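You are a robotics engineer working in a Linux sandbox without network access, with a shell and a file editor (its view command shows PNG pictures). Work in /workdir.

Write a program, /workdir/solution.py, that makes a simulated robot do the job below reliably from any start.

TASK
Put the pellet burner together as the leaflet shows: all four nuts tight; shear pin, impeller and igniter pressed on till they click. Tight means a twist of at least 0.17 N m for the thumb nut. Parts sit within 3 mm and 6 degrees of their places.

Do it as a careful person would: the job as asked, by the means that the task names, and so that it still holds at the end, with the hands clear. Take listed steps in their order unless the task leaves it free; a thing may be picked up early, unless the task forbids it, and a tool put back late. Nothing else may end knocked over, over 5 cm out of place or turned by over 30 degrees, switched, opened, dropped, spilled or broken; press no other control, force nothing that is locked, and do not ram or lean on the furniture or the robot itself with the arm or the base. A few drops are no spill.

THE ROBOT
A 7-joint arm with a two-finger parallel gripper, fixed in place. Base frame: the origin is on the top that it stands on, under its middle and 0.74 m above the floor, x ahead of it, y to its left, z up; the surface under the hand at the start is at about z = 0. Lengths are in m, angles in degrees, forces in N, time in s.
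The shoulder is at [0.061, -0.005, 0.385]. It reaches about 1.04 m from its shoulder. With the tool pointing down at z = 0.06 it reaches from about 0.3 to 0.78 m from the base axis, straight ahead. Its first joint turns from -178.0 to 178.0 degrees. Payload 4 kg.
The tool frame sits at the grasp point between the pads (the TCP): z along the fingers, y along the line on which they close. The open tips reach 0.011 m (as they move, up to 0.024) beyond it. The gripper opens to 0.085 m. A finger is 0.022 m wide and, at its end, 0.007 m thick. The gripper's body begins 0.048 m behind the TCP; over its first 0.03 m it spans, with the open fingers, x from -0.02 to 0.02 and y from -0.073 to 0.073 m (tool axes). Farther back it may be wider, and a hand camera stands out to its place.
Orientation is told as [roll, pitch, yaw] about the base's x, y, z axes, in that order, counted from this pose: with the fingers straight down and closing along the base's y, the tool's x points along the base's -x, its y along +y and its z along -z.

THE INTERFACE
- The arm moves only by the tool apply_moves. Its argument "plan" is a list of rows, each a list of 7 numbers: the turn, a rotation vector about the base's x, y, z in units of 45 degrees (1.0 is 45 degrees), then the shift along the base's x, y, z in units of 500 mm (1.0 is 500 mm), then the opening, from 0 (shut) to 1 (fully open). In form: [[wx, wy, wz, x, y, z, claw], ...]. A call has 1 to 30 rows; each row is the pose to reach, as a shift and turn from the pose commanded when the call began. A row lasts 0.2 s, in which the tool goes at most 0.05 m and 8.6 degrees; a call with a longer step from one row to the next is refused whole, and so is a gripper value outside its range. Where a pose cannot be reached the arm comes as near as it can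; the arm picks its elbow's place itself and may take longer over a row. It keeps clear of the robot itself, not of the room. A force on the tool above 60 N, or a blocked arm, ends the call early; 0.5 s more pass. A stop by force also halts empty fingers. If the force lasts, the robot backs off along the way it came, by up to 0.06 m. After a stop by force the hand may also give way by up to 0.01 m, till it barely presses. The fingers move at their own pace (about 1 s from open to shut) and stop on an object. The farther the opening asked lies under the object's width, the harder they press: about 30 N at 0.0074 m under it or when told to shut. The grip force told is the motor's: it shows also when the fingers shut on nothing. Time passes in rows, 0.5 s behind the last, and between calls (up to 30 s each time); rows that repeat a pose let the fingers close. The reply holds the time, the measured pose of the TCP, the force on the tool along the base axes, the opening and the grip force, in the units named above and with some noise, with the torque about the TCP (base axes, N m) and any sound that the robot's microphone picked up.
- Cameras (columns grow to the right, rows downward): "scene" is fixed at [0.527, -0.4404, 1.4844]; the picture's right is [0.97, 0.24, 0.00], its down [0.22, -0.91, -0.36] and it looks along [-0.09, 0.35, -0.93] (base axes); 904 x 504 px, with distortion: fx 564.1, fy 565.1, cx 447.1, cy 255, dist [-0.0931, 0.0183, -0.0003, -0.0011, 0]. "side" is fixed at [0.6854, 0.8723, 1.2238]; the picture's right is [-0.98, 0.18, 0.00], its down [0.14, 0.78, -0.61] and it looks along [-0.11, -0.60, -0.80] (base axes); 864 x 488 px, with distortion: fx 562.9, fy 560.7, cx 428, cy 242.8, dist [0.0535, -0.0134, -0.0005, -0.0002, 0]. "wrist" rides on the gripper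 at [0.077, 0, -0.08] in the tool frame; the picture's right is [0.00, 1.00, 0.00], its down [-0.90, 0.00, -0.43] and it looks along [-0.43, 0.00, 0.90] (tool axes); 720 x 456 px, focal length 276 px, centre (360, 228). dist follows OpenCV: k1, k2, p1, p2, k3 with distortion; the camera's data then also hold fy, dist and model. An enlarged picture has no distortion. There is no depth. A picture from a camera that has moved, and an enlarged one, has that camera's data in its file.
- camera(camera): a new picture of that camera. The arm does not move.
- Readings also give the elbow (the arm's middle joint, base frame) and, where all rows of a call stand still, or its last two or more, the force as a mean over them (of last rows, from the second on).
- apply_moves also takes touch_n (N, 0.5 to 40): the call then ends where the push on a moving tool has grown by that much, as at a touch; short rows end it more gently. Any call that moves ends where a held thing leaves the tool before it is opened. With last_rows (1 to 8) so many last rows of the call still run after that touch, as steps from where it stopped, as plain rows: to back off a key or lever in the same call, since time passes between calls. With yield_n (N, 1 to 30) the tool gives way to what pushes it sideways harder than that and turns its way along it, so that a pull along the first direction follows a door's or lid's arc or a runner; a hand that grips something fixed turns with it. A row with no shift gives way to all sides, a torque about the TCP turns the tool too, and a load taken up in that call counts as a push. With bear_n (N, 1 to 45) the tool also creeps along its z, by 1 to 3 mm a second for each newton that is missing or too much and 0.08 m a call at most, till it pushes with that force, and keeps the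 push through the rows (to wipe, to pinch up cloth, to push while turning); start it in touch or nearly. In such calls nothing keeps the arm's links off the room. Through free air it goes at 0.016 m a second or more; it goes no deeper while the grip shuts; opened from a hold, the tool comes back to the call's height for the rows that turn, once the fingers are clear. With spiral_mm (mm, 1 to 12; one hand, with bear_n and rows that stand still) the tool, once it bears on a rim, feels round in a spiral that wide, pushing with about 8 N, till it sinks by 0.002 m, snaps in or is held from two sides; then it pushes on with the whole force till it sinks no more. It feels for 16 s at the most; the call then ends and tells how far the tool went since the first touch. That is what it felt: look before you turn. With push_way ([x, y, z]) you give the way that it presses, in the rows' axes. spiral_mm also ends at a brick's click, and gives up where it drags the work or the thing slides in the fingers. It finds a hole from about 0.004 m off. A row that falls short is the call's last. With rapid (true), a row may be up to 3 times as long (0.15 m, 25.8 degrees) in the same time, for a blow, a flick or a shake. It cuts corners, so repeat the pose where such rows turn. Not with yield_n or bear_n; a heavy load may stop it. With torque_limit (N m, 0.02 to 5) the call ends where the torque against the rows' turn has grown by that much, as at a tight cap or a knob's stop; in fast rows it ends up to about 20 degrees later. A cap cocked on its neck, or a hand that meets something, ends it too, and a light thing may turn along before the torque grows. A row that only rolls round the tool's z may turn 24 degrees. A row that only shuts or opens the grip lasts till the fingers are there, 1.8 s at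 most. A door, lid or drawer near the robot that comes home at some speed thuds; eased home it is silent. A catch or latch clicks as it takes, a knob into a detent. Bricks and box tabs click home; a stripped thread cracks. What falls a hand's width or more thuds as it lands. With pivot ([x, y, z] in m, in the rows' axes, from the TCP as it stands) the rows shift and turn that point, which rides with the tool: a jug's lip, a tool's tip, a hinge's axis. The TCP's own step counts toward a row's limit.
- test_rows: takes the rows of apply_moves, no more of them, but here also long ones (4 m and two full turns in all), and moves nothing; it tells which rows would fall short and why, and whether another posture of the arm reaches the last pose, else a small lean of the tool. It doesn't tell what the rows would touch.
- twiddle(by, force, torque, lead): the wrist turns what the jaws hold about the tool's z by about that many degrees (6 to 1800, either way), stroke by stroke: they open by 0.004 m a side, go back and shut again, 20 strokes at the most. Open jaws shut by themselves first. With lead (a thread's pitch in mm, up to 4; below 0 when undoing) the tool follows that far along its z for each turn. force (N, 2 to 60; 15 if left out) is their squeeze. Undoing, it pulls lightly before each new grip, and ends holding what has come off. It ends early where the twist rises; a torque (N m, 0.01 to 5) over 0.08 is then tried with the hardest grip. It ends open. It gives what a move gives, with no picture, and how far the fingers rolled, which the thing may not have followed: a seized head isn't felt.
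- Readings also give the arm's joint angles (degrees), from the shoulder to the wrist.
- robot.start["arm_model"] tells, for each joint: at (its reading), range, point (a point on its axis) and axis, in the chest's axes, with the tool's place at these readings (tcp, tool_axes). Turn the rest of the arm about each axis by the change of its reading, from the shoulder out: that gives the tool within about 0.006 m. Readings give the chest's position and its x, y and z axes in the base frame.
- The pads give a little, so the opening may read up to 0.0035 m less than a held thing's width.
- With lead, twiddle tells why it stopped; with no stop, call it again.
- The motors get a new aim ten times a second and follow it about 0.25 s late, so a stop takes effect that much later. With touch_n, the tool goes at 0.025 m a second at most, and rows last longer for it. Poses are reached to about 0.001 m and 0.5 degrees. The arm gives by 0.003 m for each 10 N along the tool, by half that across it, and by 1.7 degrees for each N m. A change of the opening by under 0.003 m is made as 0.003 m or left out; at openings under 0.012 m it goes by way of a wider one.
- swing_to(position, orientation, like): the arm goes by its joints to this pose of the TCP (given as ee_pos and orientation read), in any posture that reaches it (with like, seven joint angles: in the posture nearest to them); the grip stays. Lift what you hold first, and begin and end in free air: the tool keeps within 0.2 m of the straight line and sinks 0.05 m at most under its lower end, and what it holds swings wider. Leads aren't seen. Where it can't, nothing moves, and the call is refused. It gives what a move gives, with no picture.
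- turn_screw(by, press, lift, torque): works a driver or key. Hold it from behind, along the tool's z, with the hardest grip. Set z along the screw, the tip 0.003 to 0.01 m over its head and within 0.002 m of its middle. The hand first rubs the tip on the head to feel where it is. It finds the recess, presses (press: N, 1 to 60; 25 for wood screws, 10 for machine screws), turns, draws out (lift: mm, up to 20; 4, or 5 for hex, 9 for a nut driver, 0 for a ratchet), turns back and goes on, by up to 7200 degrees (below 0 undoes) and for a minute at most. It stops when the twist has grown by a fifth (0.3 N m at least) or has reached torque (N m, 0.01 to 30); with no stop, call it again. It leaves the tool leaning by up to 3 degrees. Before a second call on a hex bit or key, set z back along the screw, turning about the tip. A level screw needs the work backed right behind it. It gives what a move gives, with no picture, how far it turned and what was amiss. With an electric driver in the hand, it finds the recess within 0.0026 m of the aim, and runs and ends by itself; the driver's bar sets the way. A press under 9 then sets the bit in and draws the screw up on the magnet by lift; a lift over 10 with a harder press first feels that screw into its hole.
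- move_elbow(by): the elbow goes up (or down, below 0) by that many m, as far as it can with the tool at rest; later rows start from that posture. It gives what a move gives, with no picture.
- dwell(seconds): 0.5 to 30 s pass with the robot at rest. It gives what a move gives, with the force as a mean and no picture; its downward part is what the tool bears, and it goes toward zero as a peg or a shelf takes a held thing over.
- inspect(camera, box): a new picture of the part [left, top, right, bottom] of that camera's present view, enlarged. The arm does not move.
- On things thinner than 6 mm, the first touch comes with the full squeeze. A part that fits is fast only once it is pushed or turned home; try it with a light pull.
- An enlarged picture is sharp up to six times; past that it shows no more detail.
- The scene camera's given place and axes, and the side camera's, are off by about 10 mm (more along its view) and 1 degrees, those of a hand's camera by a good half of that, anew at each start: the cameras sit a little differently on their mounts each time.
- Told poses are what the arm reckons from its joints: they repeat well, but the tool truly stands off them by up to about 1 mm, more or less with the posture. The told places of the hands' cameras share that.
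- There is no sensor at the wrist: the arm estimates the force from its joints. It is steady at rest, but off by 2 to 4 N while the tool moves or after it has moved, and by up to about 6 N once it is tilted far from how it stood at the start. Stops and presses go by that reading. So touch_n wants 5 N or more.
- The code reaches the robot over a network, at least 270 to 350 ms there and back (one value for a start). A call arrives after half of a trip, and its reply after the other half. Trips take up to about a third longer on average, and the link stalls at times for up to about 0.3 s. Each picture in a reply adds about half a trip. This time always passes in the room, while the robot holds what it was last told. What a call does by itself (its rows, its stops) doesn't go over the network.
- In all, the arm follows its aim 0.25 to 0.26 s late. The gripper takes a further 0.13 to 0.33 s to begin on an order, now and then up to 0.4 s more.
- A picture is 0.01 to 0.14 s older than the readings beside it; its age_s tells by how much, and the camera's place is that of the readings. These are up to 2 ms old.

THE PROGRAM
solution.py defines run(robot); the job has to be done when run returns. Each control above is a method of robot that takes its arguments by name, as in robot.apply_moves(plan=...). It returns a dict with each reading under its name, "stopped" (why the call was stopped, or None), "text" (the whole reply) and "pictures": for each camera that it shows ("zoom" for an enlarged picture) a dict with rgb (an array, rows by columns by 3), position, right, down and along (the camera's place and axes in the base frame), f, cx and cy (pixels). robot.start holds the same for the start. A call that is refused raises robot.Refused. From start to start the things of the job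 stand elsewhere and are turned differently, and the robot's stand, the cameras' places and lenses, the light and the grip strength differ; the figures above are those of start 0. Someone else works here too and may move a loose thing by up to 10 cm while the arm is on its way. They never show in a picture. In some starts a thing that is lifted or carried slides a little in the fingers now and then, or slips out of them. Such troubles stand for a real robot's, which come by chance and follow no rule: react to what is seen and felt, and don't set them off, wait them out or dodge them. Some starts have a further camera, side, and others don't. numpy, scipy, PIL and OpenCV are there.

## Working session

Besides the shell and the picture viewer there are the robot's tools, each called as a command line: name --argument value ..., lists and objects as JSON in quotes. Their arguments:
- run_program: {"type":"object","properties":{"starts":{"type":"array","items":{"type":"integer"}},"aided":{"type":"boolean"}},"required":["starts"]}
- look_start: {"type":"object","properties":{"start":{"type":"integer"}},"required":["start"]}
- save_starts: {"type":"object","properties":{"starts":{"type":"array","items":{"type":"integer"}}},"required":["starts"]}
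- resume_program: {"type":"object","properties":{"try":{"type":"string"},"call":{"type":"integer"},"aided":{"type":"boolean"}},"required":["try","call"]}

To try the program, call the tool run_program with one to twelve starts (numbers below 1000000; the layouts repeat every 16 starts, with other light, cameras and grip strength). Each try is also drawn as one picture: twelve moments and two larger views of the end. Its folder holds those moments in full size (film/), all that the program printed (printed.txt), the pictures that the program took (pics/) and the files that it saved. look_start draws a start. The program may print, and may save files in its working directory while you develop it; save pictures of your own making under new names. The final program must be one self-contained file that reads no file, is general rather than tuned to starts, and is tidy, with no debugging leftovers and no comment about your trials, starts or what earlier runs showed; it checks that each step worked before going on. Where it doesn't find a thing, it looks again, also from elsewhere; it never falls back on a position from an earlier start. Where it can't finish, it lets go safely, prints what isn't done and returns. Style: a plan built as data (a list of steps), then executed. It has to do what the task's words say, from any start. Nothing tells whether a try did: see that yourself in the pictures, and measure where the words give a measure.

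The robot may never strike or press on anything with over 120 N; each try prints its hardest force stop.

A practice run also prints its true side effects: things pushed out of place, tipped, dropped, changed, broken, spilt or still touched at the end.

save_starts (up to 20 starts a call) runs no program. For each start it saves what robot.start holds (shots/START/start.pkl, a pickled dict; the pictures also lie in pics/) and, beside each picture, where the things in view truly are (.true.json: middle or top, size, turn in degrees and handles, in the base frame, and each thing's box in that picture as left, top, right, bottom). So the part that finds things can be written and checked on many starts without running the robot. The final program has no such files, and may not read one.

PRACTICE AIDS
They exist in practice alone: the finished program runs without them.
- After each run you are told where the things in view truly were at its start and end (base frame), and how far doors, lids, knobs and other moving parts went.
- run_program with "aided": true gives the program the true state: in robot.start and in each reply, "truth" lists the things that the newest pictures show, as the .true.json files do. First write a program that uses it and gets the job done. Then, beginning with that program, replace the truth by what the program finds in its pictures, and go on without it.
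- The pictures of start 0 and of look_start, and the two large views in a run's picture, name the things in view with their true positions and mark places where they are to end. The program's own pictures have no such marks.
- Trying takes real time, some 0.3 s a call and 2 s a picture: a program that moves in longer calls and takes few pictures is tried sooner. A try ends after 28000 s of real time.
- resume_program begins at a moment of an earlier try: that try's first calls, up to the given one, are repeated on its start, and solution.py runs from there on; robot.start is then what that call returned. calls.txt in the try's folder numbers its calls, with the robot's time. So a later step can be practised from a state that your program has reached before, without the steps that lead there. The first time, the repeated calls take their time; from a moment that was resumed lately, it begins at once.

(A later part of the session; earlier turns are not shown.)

```bash
cd /workdir; cat dev/see.py | head -30; sed -n 35,110p runs/028_start96/calls.txt | tr '\n' ';'; echo; ls runs/028_start96/pics | grep png | sed -n 1,45p | tr '\n' ' '; echo; grep -n "def lift_off" -A22 src/g_hand.py
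```

```text
from joint import *
run=sys.argv[1]; pm=picmap(run); ims=[]
for n in map(int,sys.argv[2:]):
    p=loadpic(pm[n]); im=(255*(p['rgb']/255.)**0.8).astype(np.uint8); cv2.putText(im,f"{n} z{p['position'][2]:.3f}",(10,30),0,1,(0,255,0),2); ims.append(im)
mont(ims,3,'/tmp/m.png',1,.75)
35 62.6 s inspect;36 63.1 s inspect;37 63.5 s inspect;38 64.0 s inspect;39 67.1 s swing_to;40 68.2 s apply_moves;41 68.5 s inspect;42 69.0 s inspect;43 69.5 s inspect;44 70.0 s inspect;45 103.3 s swing_to;46 106.5 s swing_to;47 107.6 s apply_moves;48 107.9 s inspect;49 110.8 s swing_to;50 111.8 s apply_moves;51 112.1 s inspect;52 116.8 s swing_to;53 117.8 s apply_moves;54 118.2 s inspect;55 121.9 s swing_to;56 125.3 s swing_to;57 126.3 s apply_moves;58 128.0 s apply_moves;59 128.3 s inspect;60 129.6 s apply_moves;61 132.4 s apply_moves;62 134.6 s apply_moves;63 137.7 s apply_moves;64 138.0 s inspect;65 139.7 s apply_moves;66 142.4 s swing_to;67 144.1 s apply_moves;68 144.4 s inspect;69 145.1 s camera;70 146.4 s apply_moves;71 147.4 s apply_moves;72 148.4 s apply_moves;73 149.4 s apply_moves;74 154.1 s apply_moves;75 155.5 s apply_moves;76 156.8 s apply_moves;77 157.1 s inspect;78 160.2 s apply_moves;79 166.4 s swing_to;80 167.4 s apply_moves;81 169.1 s apply_moves;82 169.4 s inspect;83 170.7 s apply_moves;84 173.7 s apply_moves;85 174.9 s apply_moves;86 179.1 s swing_to;87 180.1 s apply_moves;88 181.5 s apply_moves;89 181.9 s inspect;90 182.4 s inspect;91 182.9 s inspect;92 183.4 s inspect;93 199.5 s swing_to;94 200.6 s apply_moves;95 202.0 s apply_moves;96 202.3 s inspect;97 203.6 s apply_moves;98 206.3 s apply_moves;99 208.4 s apply_moves;100 211.5 s apply_moves;101 211.8 s inspect;102 213.4 s apply_moves;103 218.7 s swing_to;104 221.0 s apply_moves;105 221.3 s inspect;106 222.0 s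 camera;107 223.2 s apply_moves;108 227.6 s apply_moves;109 229.1 s apply_moves;110 230.3 s apply_moves;
000_scene.png 000_side.png 000_wrist.png 004_wrist.png 008_wrist.png 012_wrist.png 016_wrist.png 021_zoom.png 023_zoom.png 024_zoom.png 025_zoom.png 030_zoom.png 031_zoom.png 032_zoom.png 033_zoom.png 037_zoom.png 038_zoom.png 039_zoom.png 040_zoom.png 044_zoom.png 045_zoom.png 046_zoom.png 047_zoom.png 051_zoom.png 052_zoom.png 053_zoom.png 054_zoom.png 059_zoom.png 063_zoom.png 067_zoom.png 073_zoom.png 079_zoom.png 084_zoom.png 085_wrist.png 095_zoom.png 1003_zoom.png 1008_zoom.png 1009_wrist.png 1014_zoom.png 1019_zoom.png 101_zoom.png 1024_zoom.png 1028_zoom.png 1029_wrist.png 1042_zoom.png 
83:    def lift_off(self):
84-        """Lifts the load clear of where it lies; from under the robot's plate it is drawn out sideways.
85-        False if it is caught on something."""
86-        if self.room(self.aim) >= TRAVEL_ROOM:
87-            return True
88-        rises, model = [z * UP for z in np.arange(0.008, 0.11, 0.015)], self.load.kind.model
89-        path = [shifted(self.aim, rises[3])]
90-
91-        def room(aside):
92-            poses = [shifted(self.aim, aside + rise) for rise in rises]
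93-            reached = np.isfinite(self.kinematics.strain(poses[0]))
94-            return min(map(self.room, poses[1:])) + self.room(poses[0]) + self.room(between(self.aim, poses[0], 0.6)) + reached
95-
96-        if min(gap(bounds(model), shifted(self.load.pose, rise), [(BASE, np.eye(4))], 0.01) for rise in rises) < 5 * MM:
97-            aside = max((length * heading(angle) for length in (0.03, 0.06) for angle in range(0, 360, 30)), key=room)
98-            path = [shifted(self.aim, shift) for shift in (rises[0], rises[0] + aside, rises[3] + aside)]
99-        return self.follow(path, step=0.005, touch_n=SNAG)
100-
101-    def settle(self, T):
102-        """Takes out what the tool stands beside T."""
103-        for _ in range(3):
104-            miss = (T[:3, 3] - self.tool[:3, 3]) * [1, 1, 0]
105-            if np.linalg.norm(miss) > 0.4 * MM:
```

```bash
cd /workdir/dev; python see.py 028_start96 82 89 90 91 92 96; cp /tmp/m.png /tmp/m96.png; cd ..; python - <<'E'
import re
L=[l.split() for l in open('runs/028_start94/calls.txt')]
print([ (l[0],l[1],l[3]) for l in L if l[3] in('inspect','camera') and float(l[1])>1880])
E
```

```text
[('952', '1897.8', 'inspect'), ('957', '1907.1', 'inspect'), ('961', '1915.2', 'inspect'), ('962', '1916.0', 'camera'), ('973', '1937.6', 'inspect'), ('978', '1947.9', 'inspect'), ('983', '1958.6', 'inspect'), ('984', '1959.4', 'camera'), ('986', '1961.1', 'inspect'), ('987', '1961.9', 'camera'), ('992', '1970.1', 'inspect'), ('997', '1978.4', 'inspect'), ('1004', '1990.6', 'inspect'), ('1008', '1997.1', 'inspect'), ('1009', '1997.6', 'inspect'), ('1010', '1998.2', 'inspect'), ('1011', '1998.7', 'inspect'), ('1013', '2001.6', 'inspect'), ('1014', '2002.3', 'inspect'), ('1018', '2009.5', 'inspect'), ('1023', '2018.6', 'inspect'), ('1027',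 '2025.9', 'inspect'), ('1028', '2026.6', 'camera'), ('1038', '2050.9', 'inspect'), ('1043', '2060.9', 'inspect'), ('1048', '2073.3', 'inspect'), ('1049', '2074.1', 'camera'), ('1054', '2080.0', 'inspect'), ('1055', '2080.8', 'camera'), ('1063', '2090.6', 'inspect'), ('1069', '2103.7', 'inspect'), ('1074', '2113.7', 'inspect'), ('1079', '2124.1', 'inspect'), ('1080', '2124.8', 'camera'), ('1087', '2134.0', 'inspect'), ('1088', '2134.6', 'inspect'), ('1089', '2135.2', 'inspect')]
```

View /tmp/m96.png

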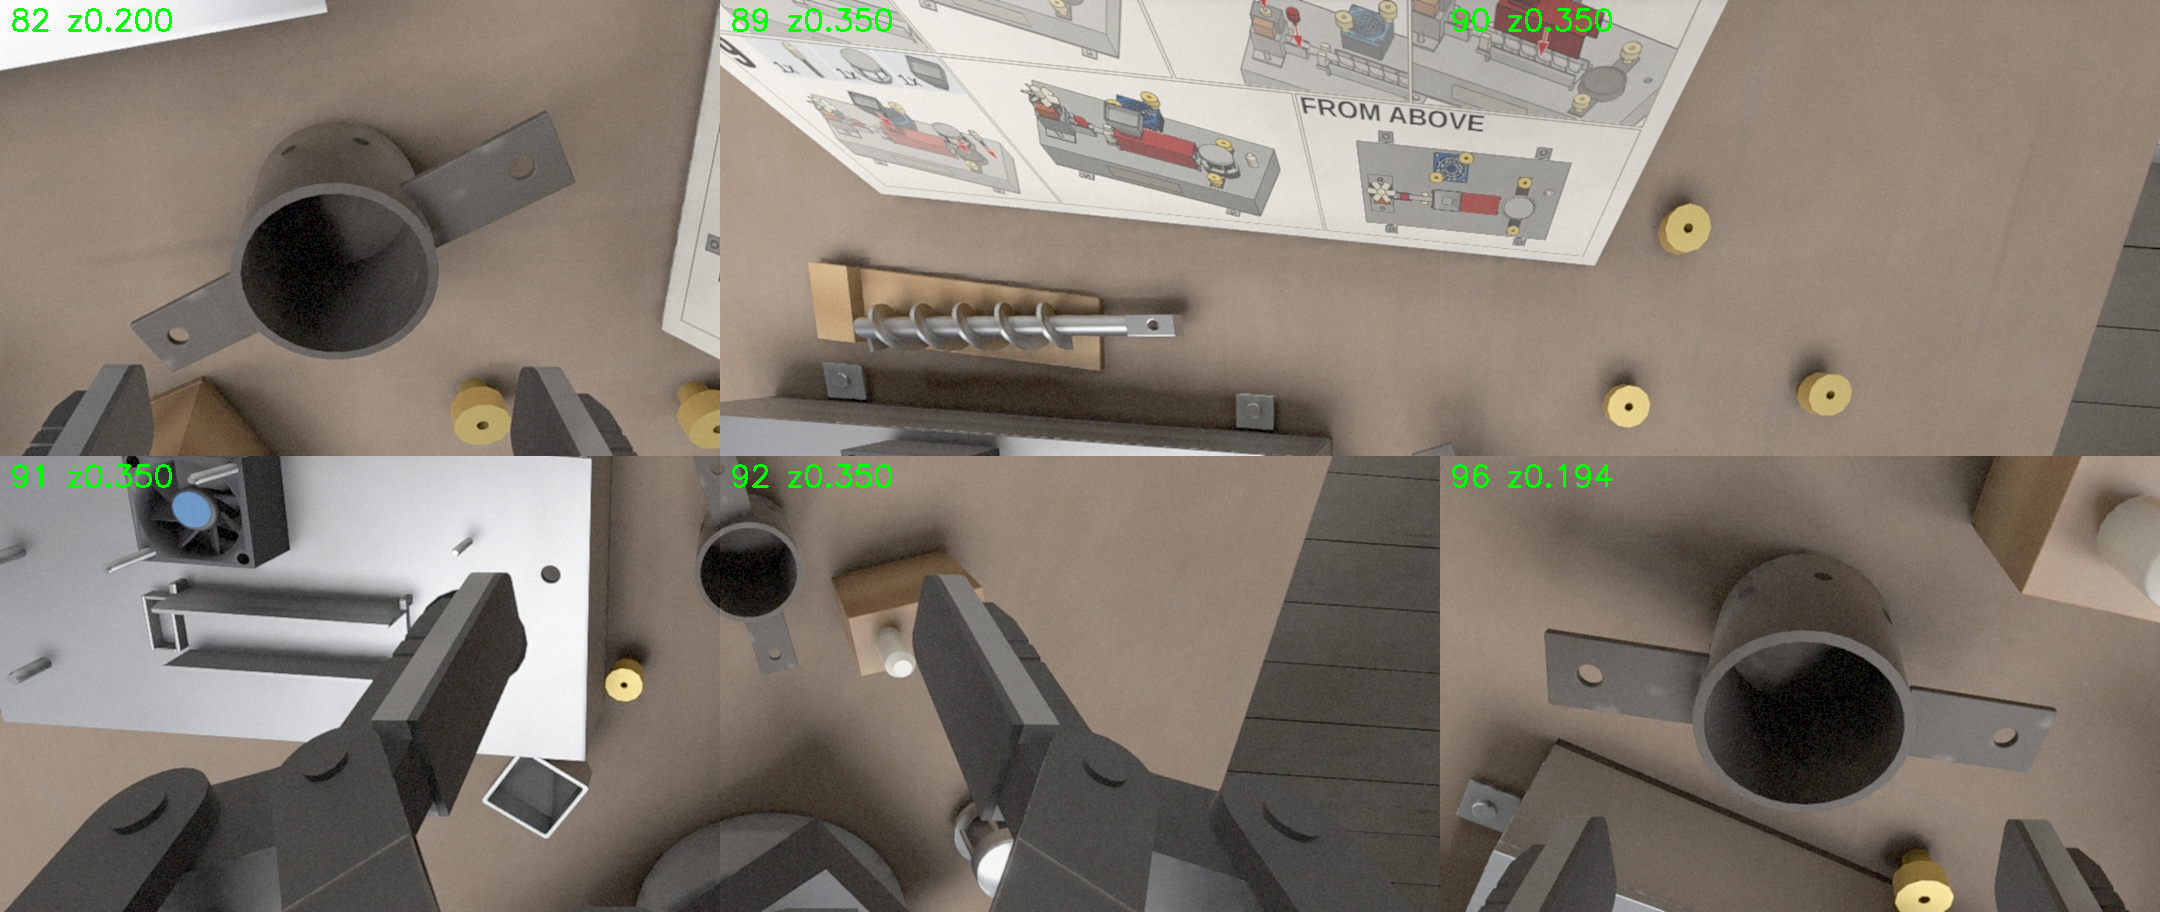

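```bash
cd /workdir/dev; sed -n 990,1020p ../runs/028_start94/calls.txt | tr '\n' ';'; python see.py 028_start94 992 997 1004 1013 1018 1023; cp /tmp/m.png /tmp/m94.png
```

```text
990 1968.4 s apply_moves;991 1969.7 s apply_moves;992 1970.1 s inspect;993 1972.2 s apply_moves;994 1975.3 s swing_to;995 1976.4 s apply_moves;996 1978.0 s apply_moves;997 1978.4 s inspect;998 1979.8 s apply_moves;999 1982.7 s apply_moves;1000 1984.4 s apply_moves;1001 1987.0 s apply_moves;1002 1988.8 s apply_moves;1003 1990.2 s apply_moves;1004 1990.6 s inspect;1005 1993.8 s swing_to;1006 1994.8 s apply_moves;1007 1996.7 s apply_moves;1008 1997.1 s inspect;1009 1997.6 s inspect;1010 1998.2 s inspect;1011 1998.7 s inspect;1012 2001.2 s apply_moves;1013 2001.6 s inspect;1014 2002.3 s inspect;1015 2005.9 s swing_to;1016 2007.0 s apply_moves;1017 2009.1 s apply_moves;1018 2009.5 s inspect;1019 2010.8 s apply_moves;1020 2013.4 s apply_moves;
```

View /tmp/m94.png

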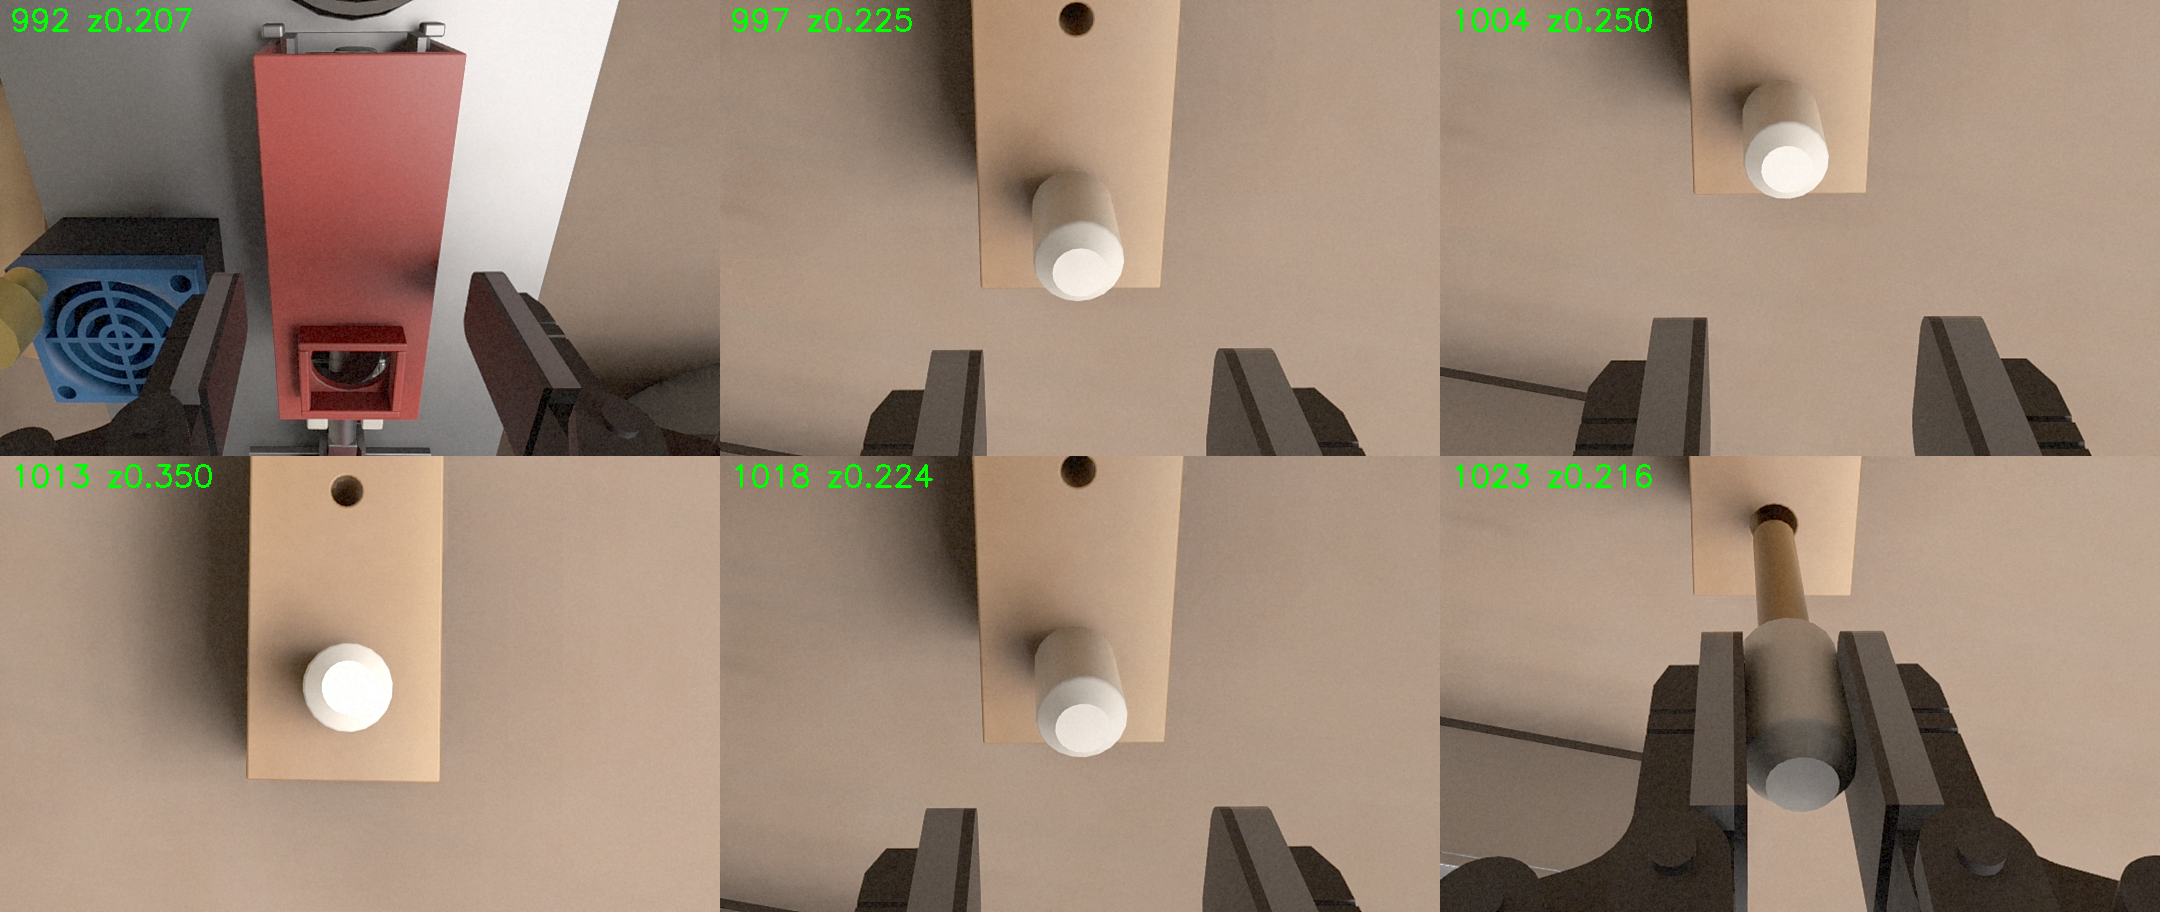

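```bash
cd /workdir; python - <<'E'
from PIL import Image, ImageDraw
S=[95,97,98,99,100,101,102,103,104,105]
M=Image.new('RGB',(640*3,400*4))
for i,s in enumerate(S):
    im=Image.open(f'runs/028_start{s}/film.png').convert('RGB').crop((640,600,1280,1000)); ImageDraw.Draw(im).text((8,8),str(s),fill=(0,255,0))
    M.paste(im,(640*(i%3),400*(i//3)))
M.save('/tmp/ends.png')
E
md5sum solution.py
```

```text
2edfb3558fb48e1e5978d02473c35714  solution.py
```

View /tmp/ends.png

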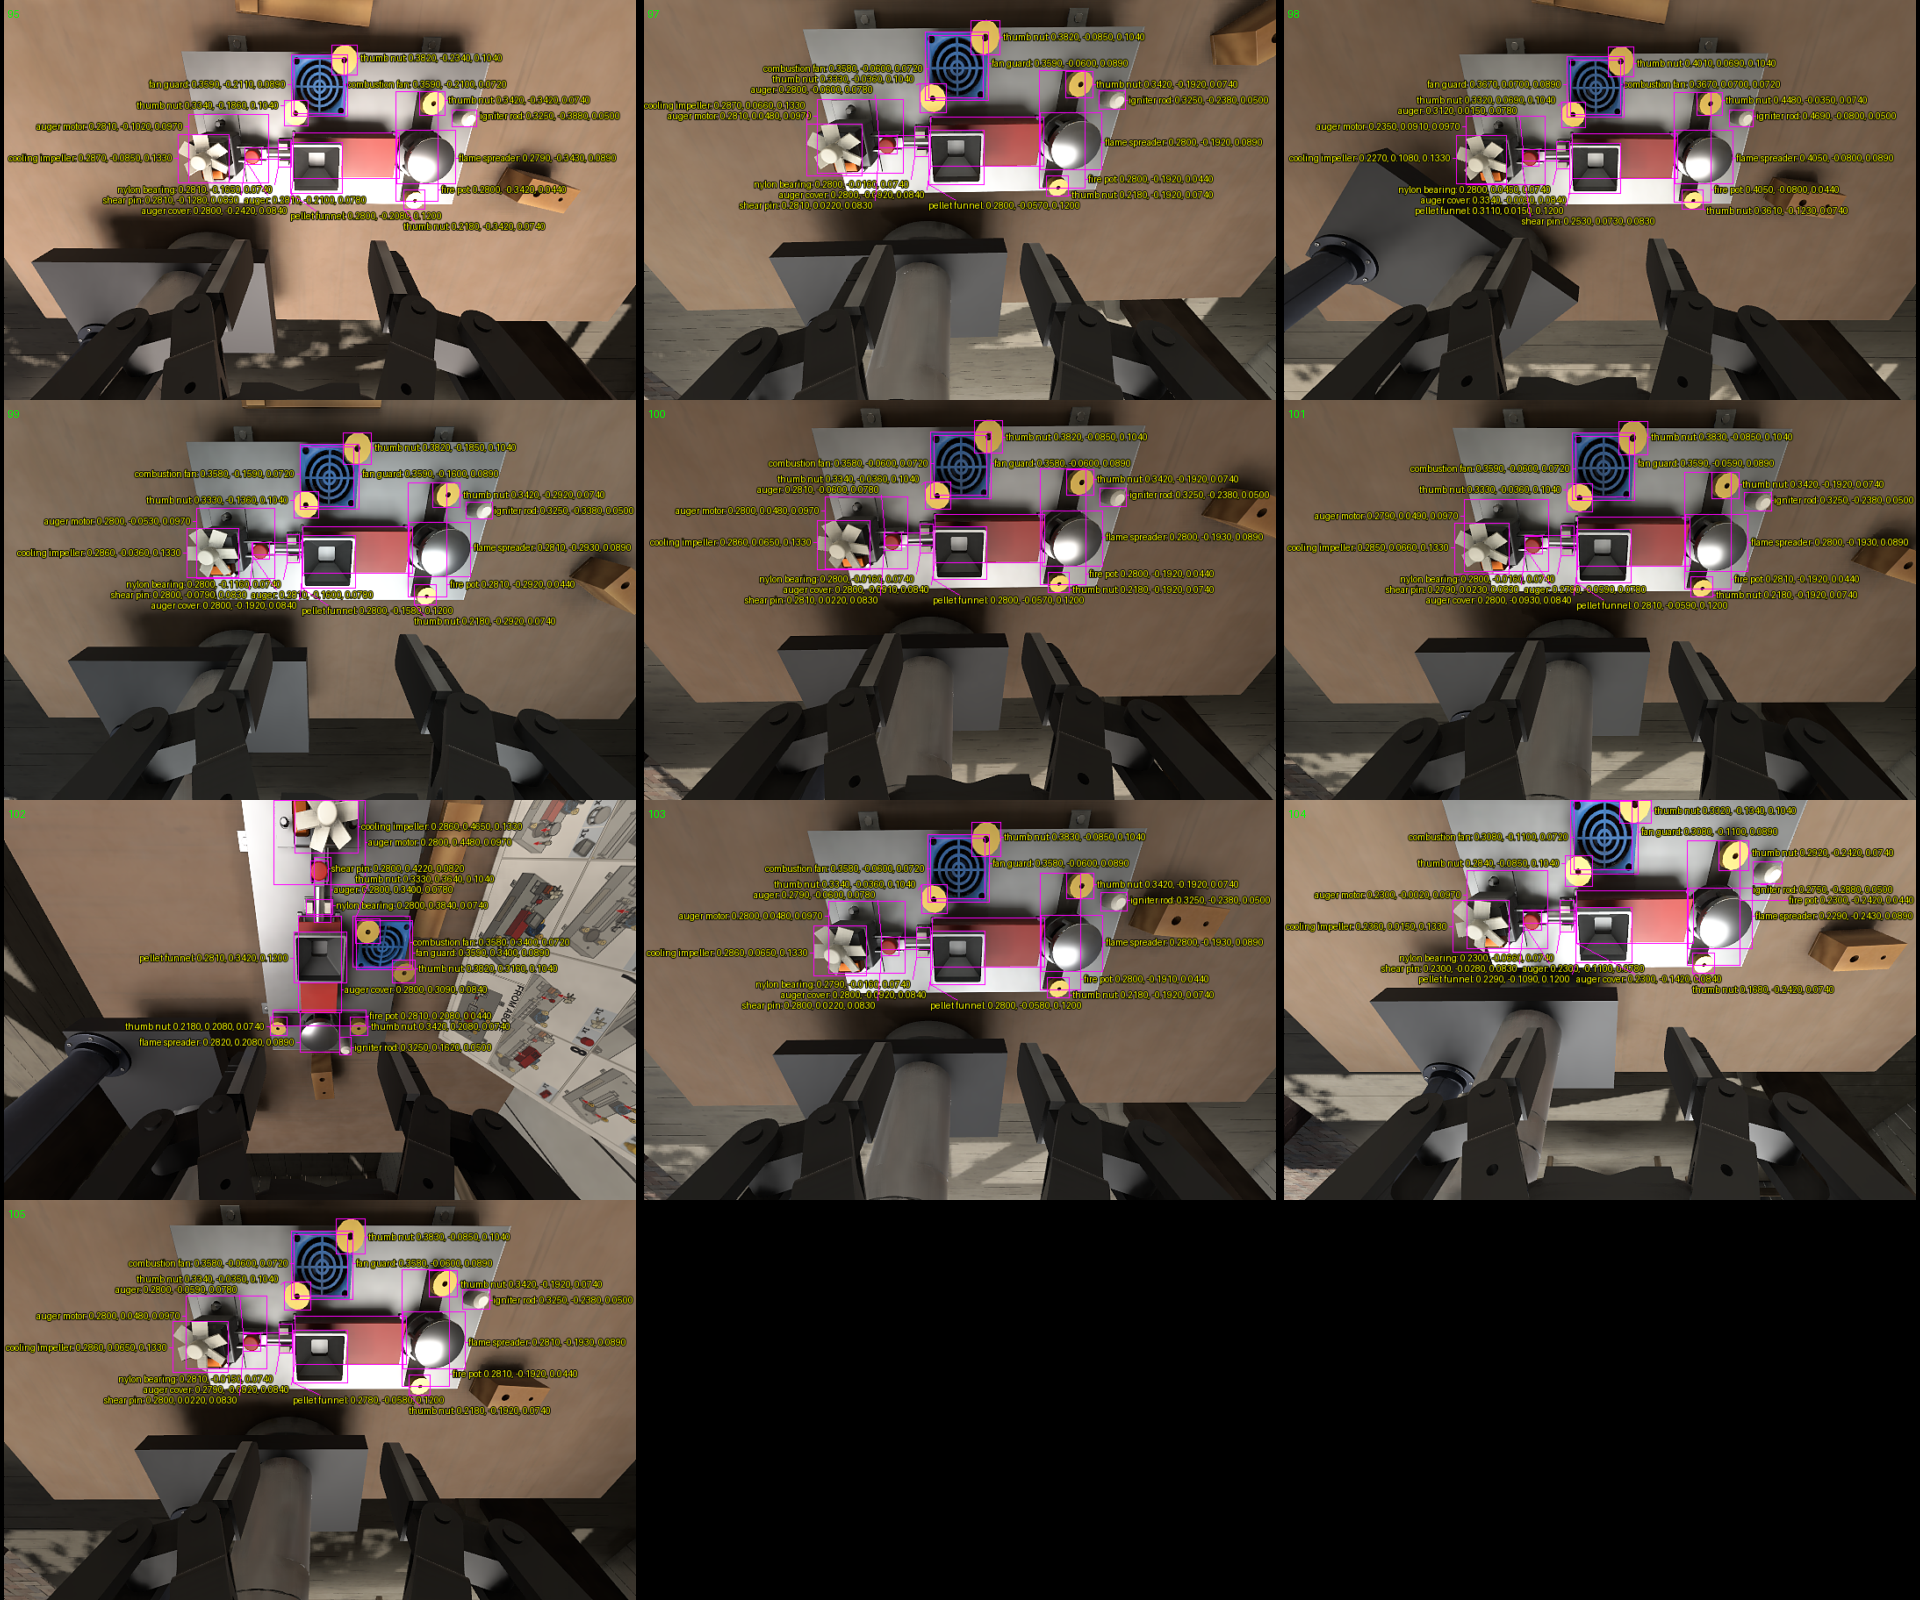

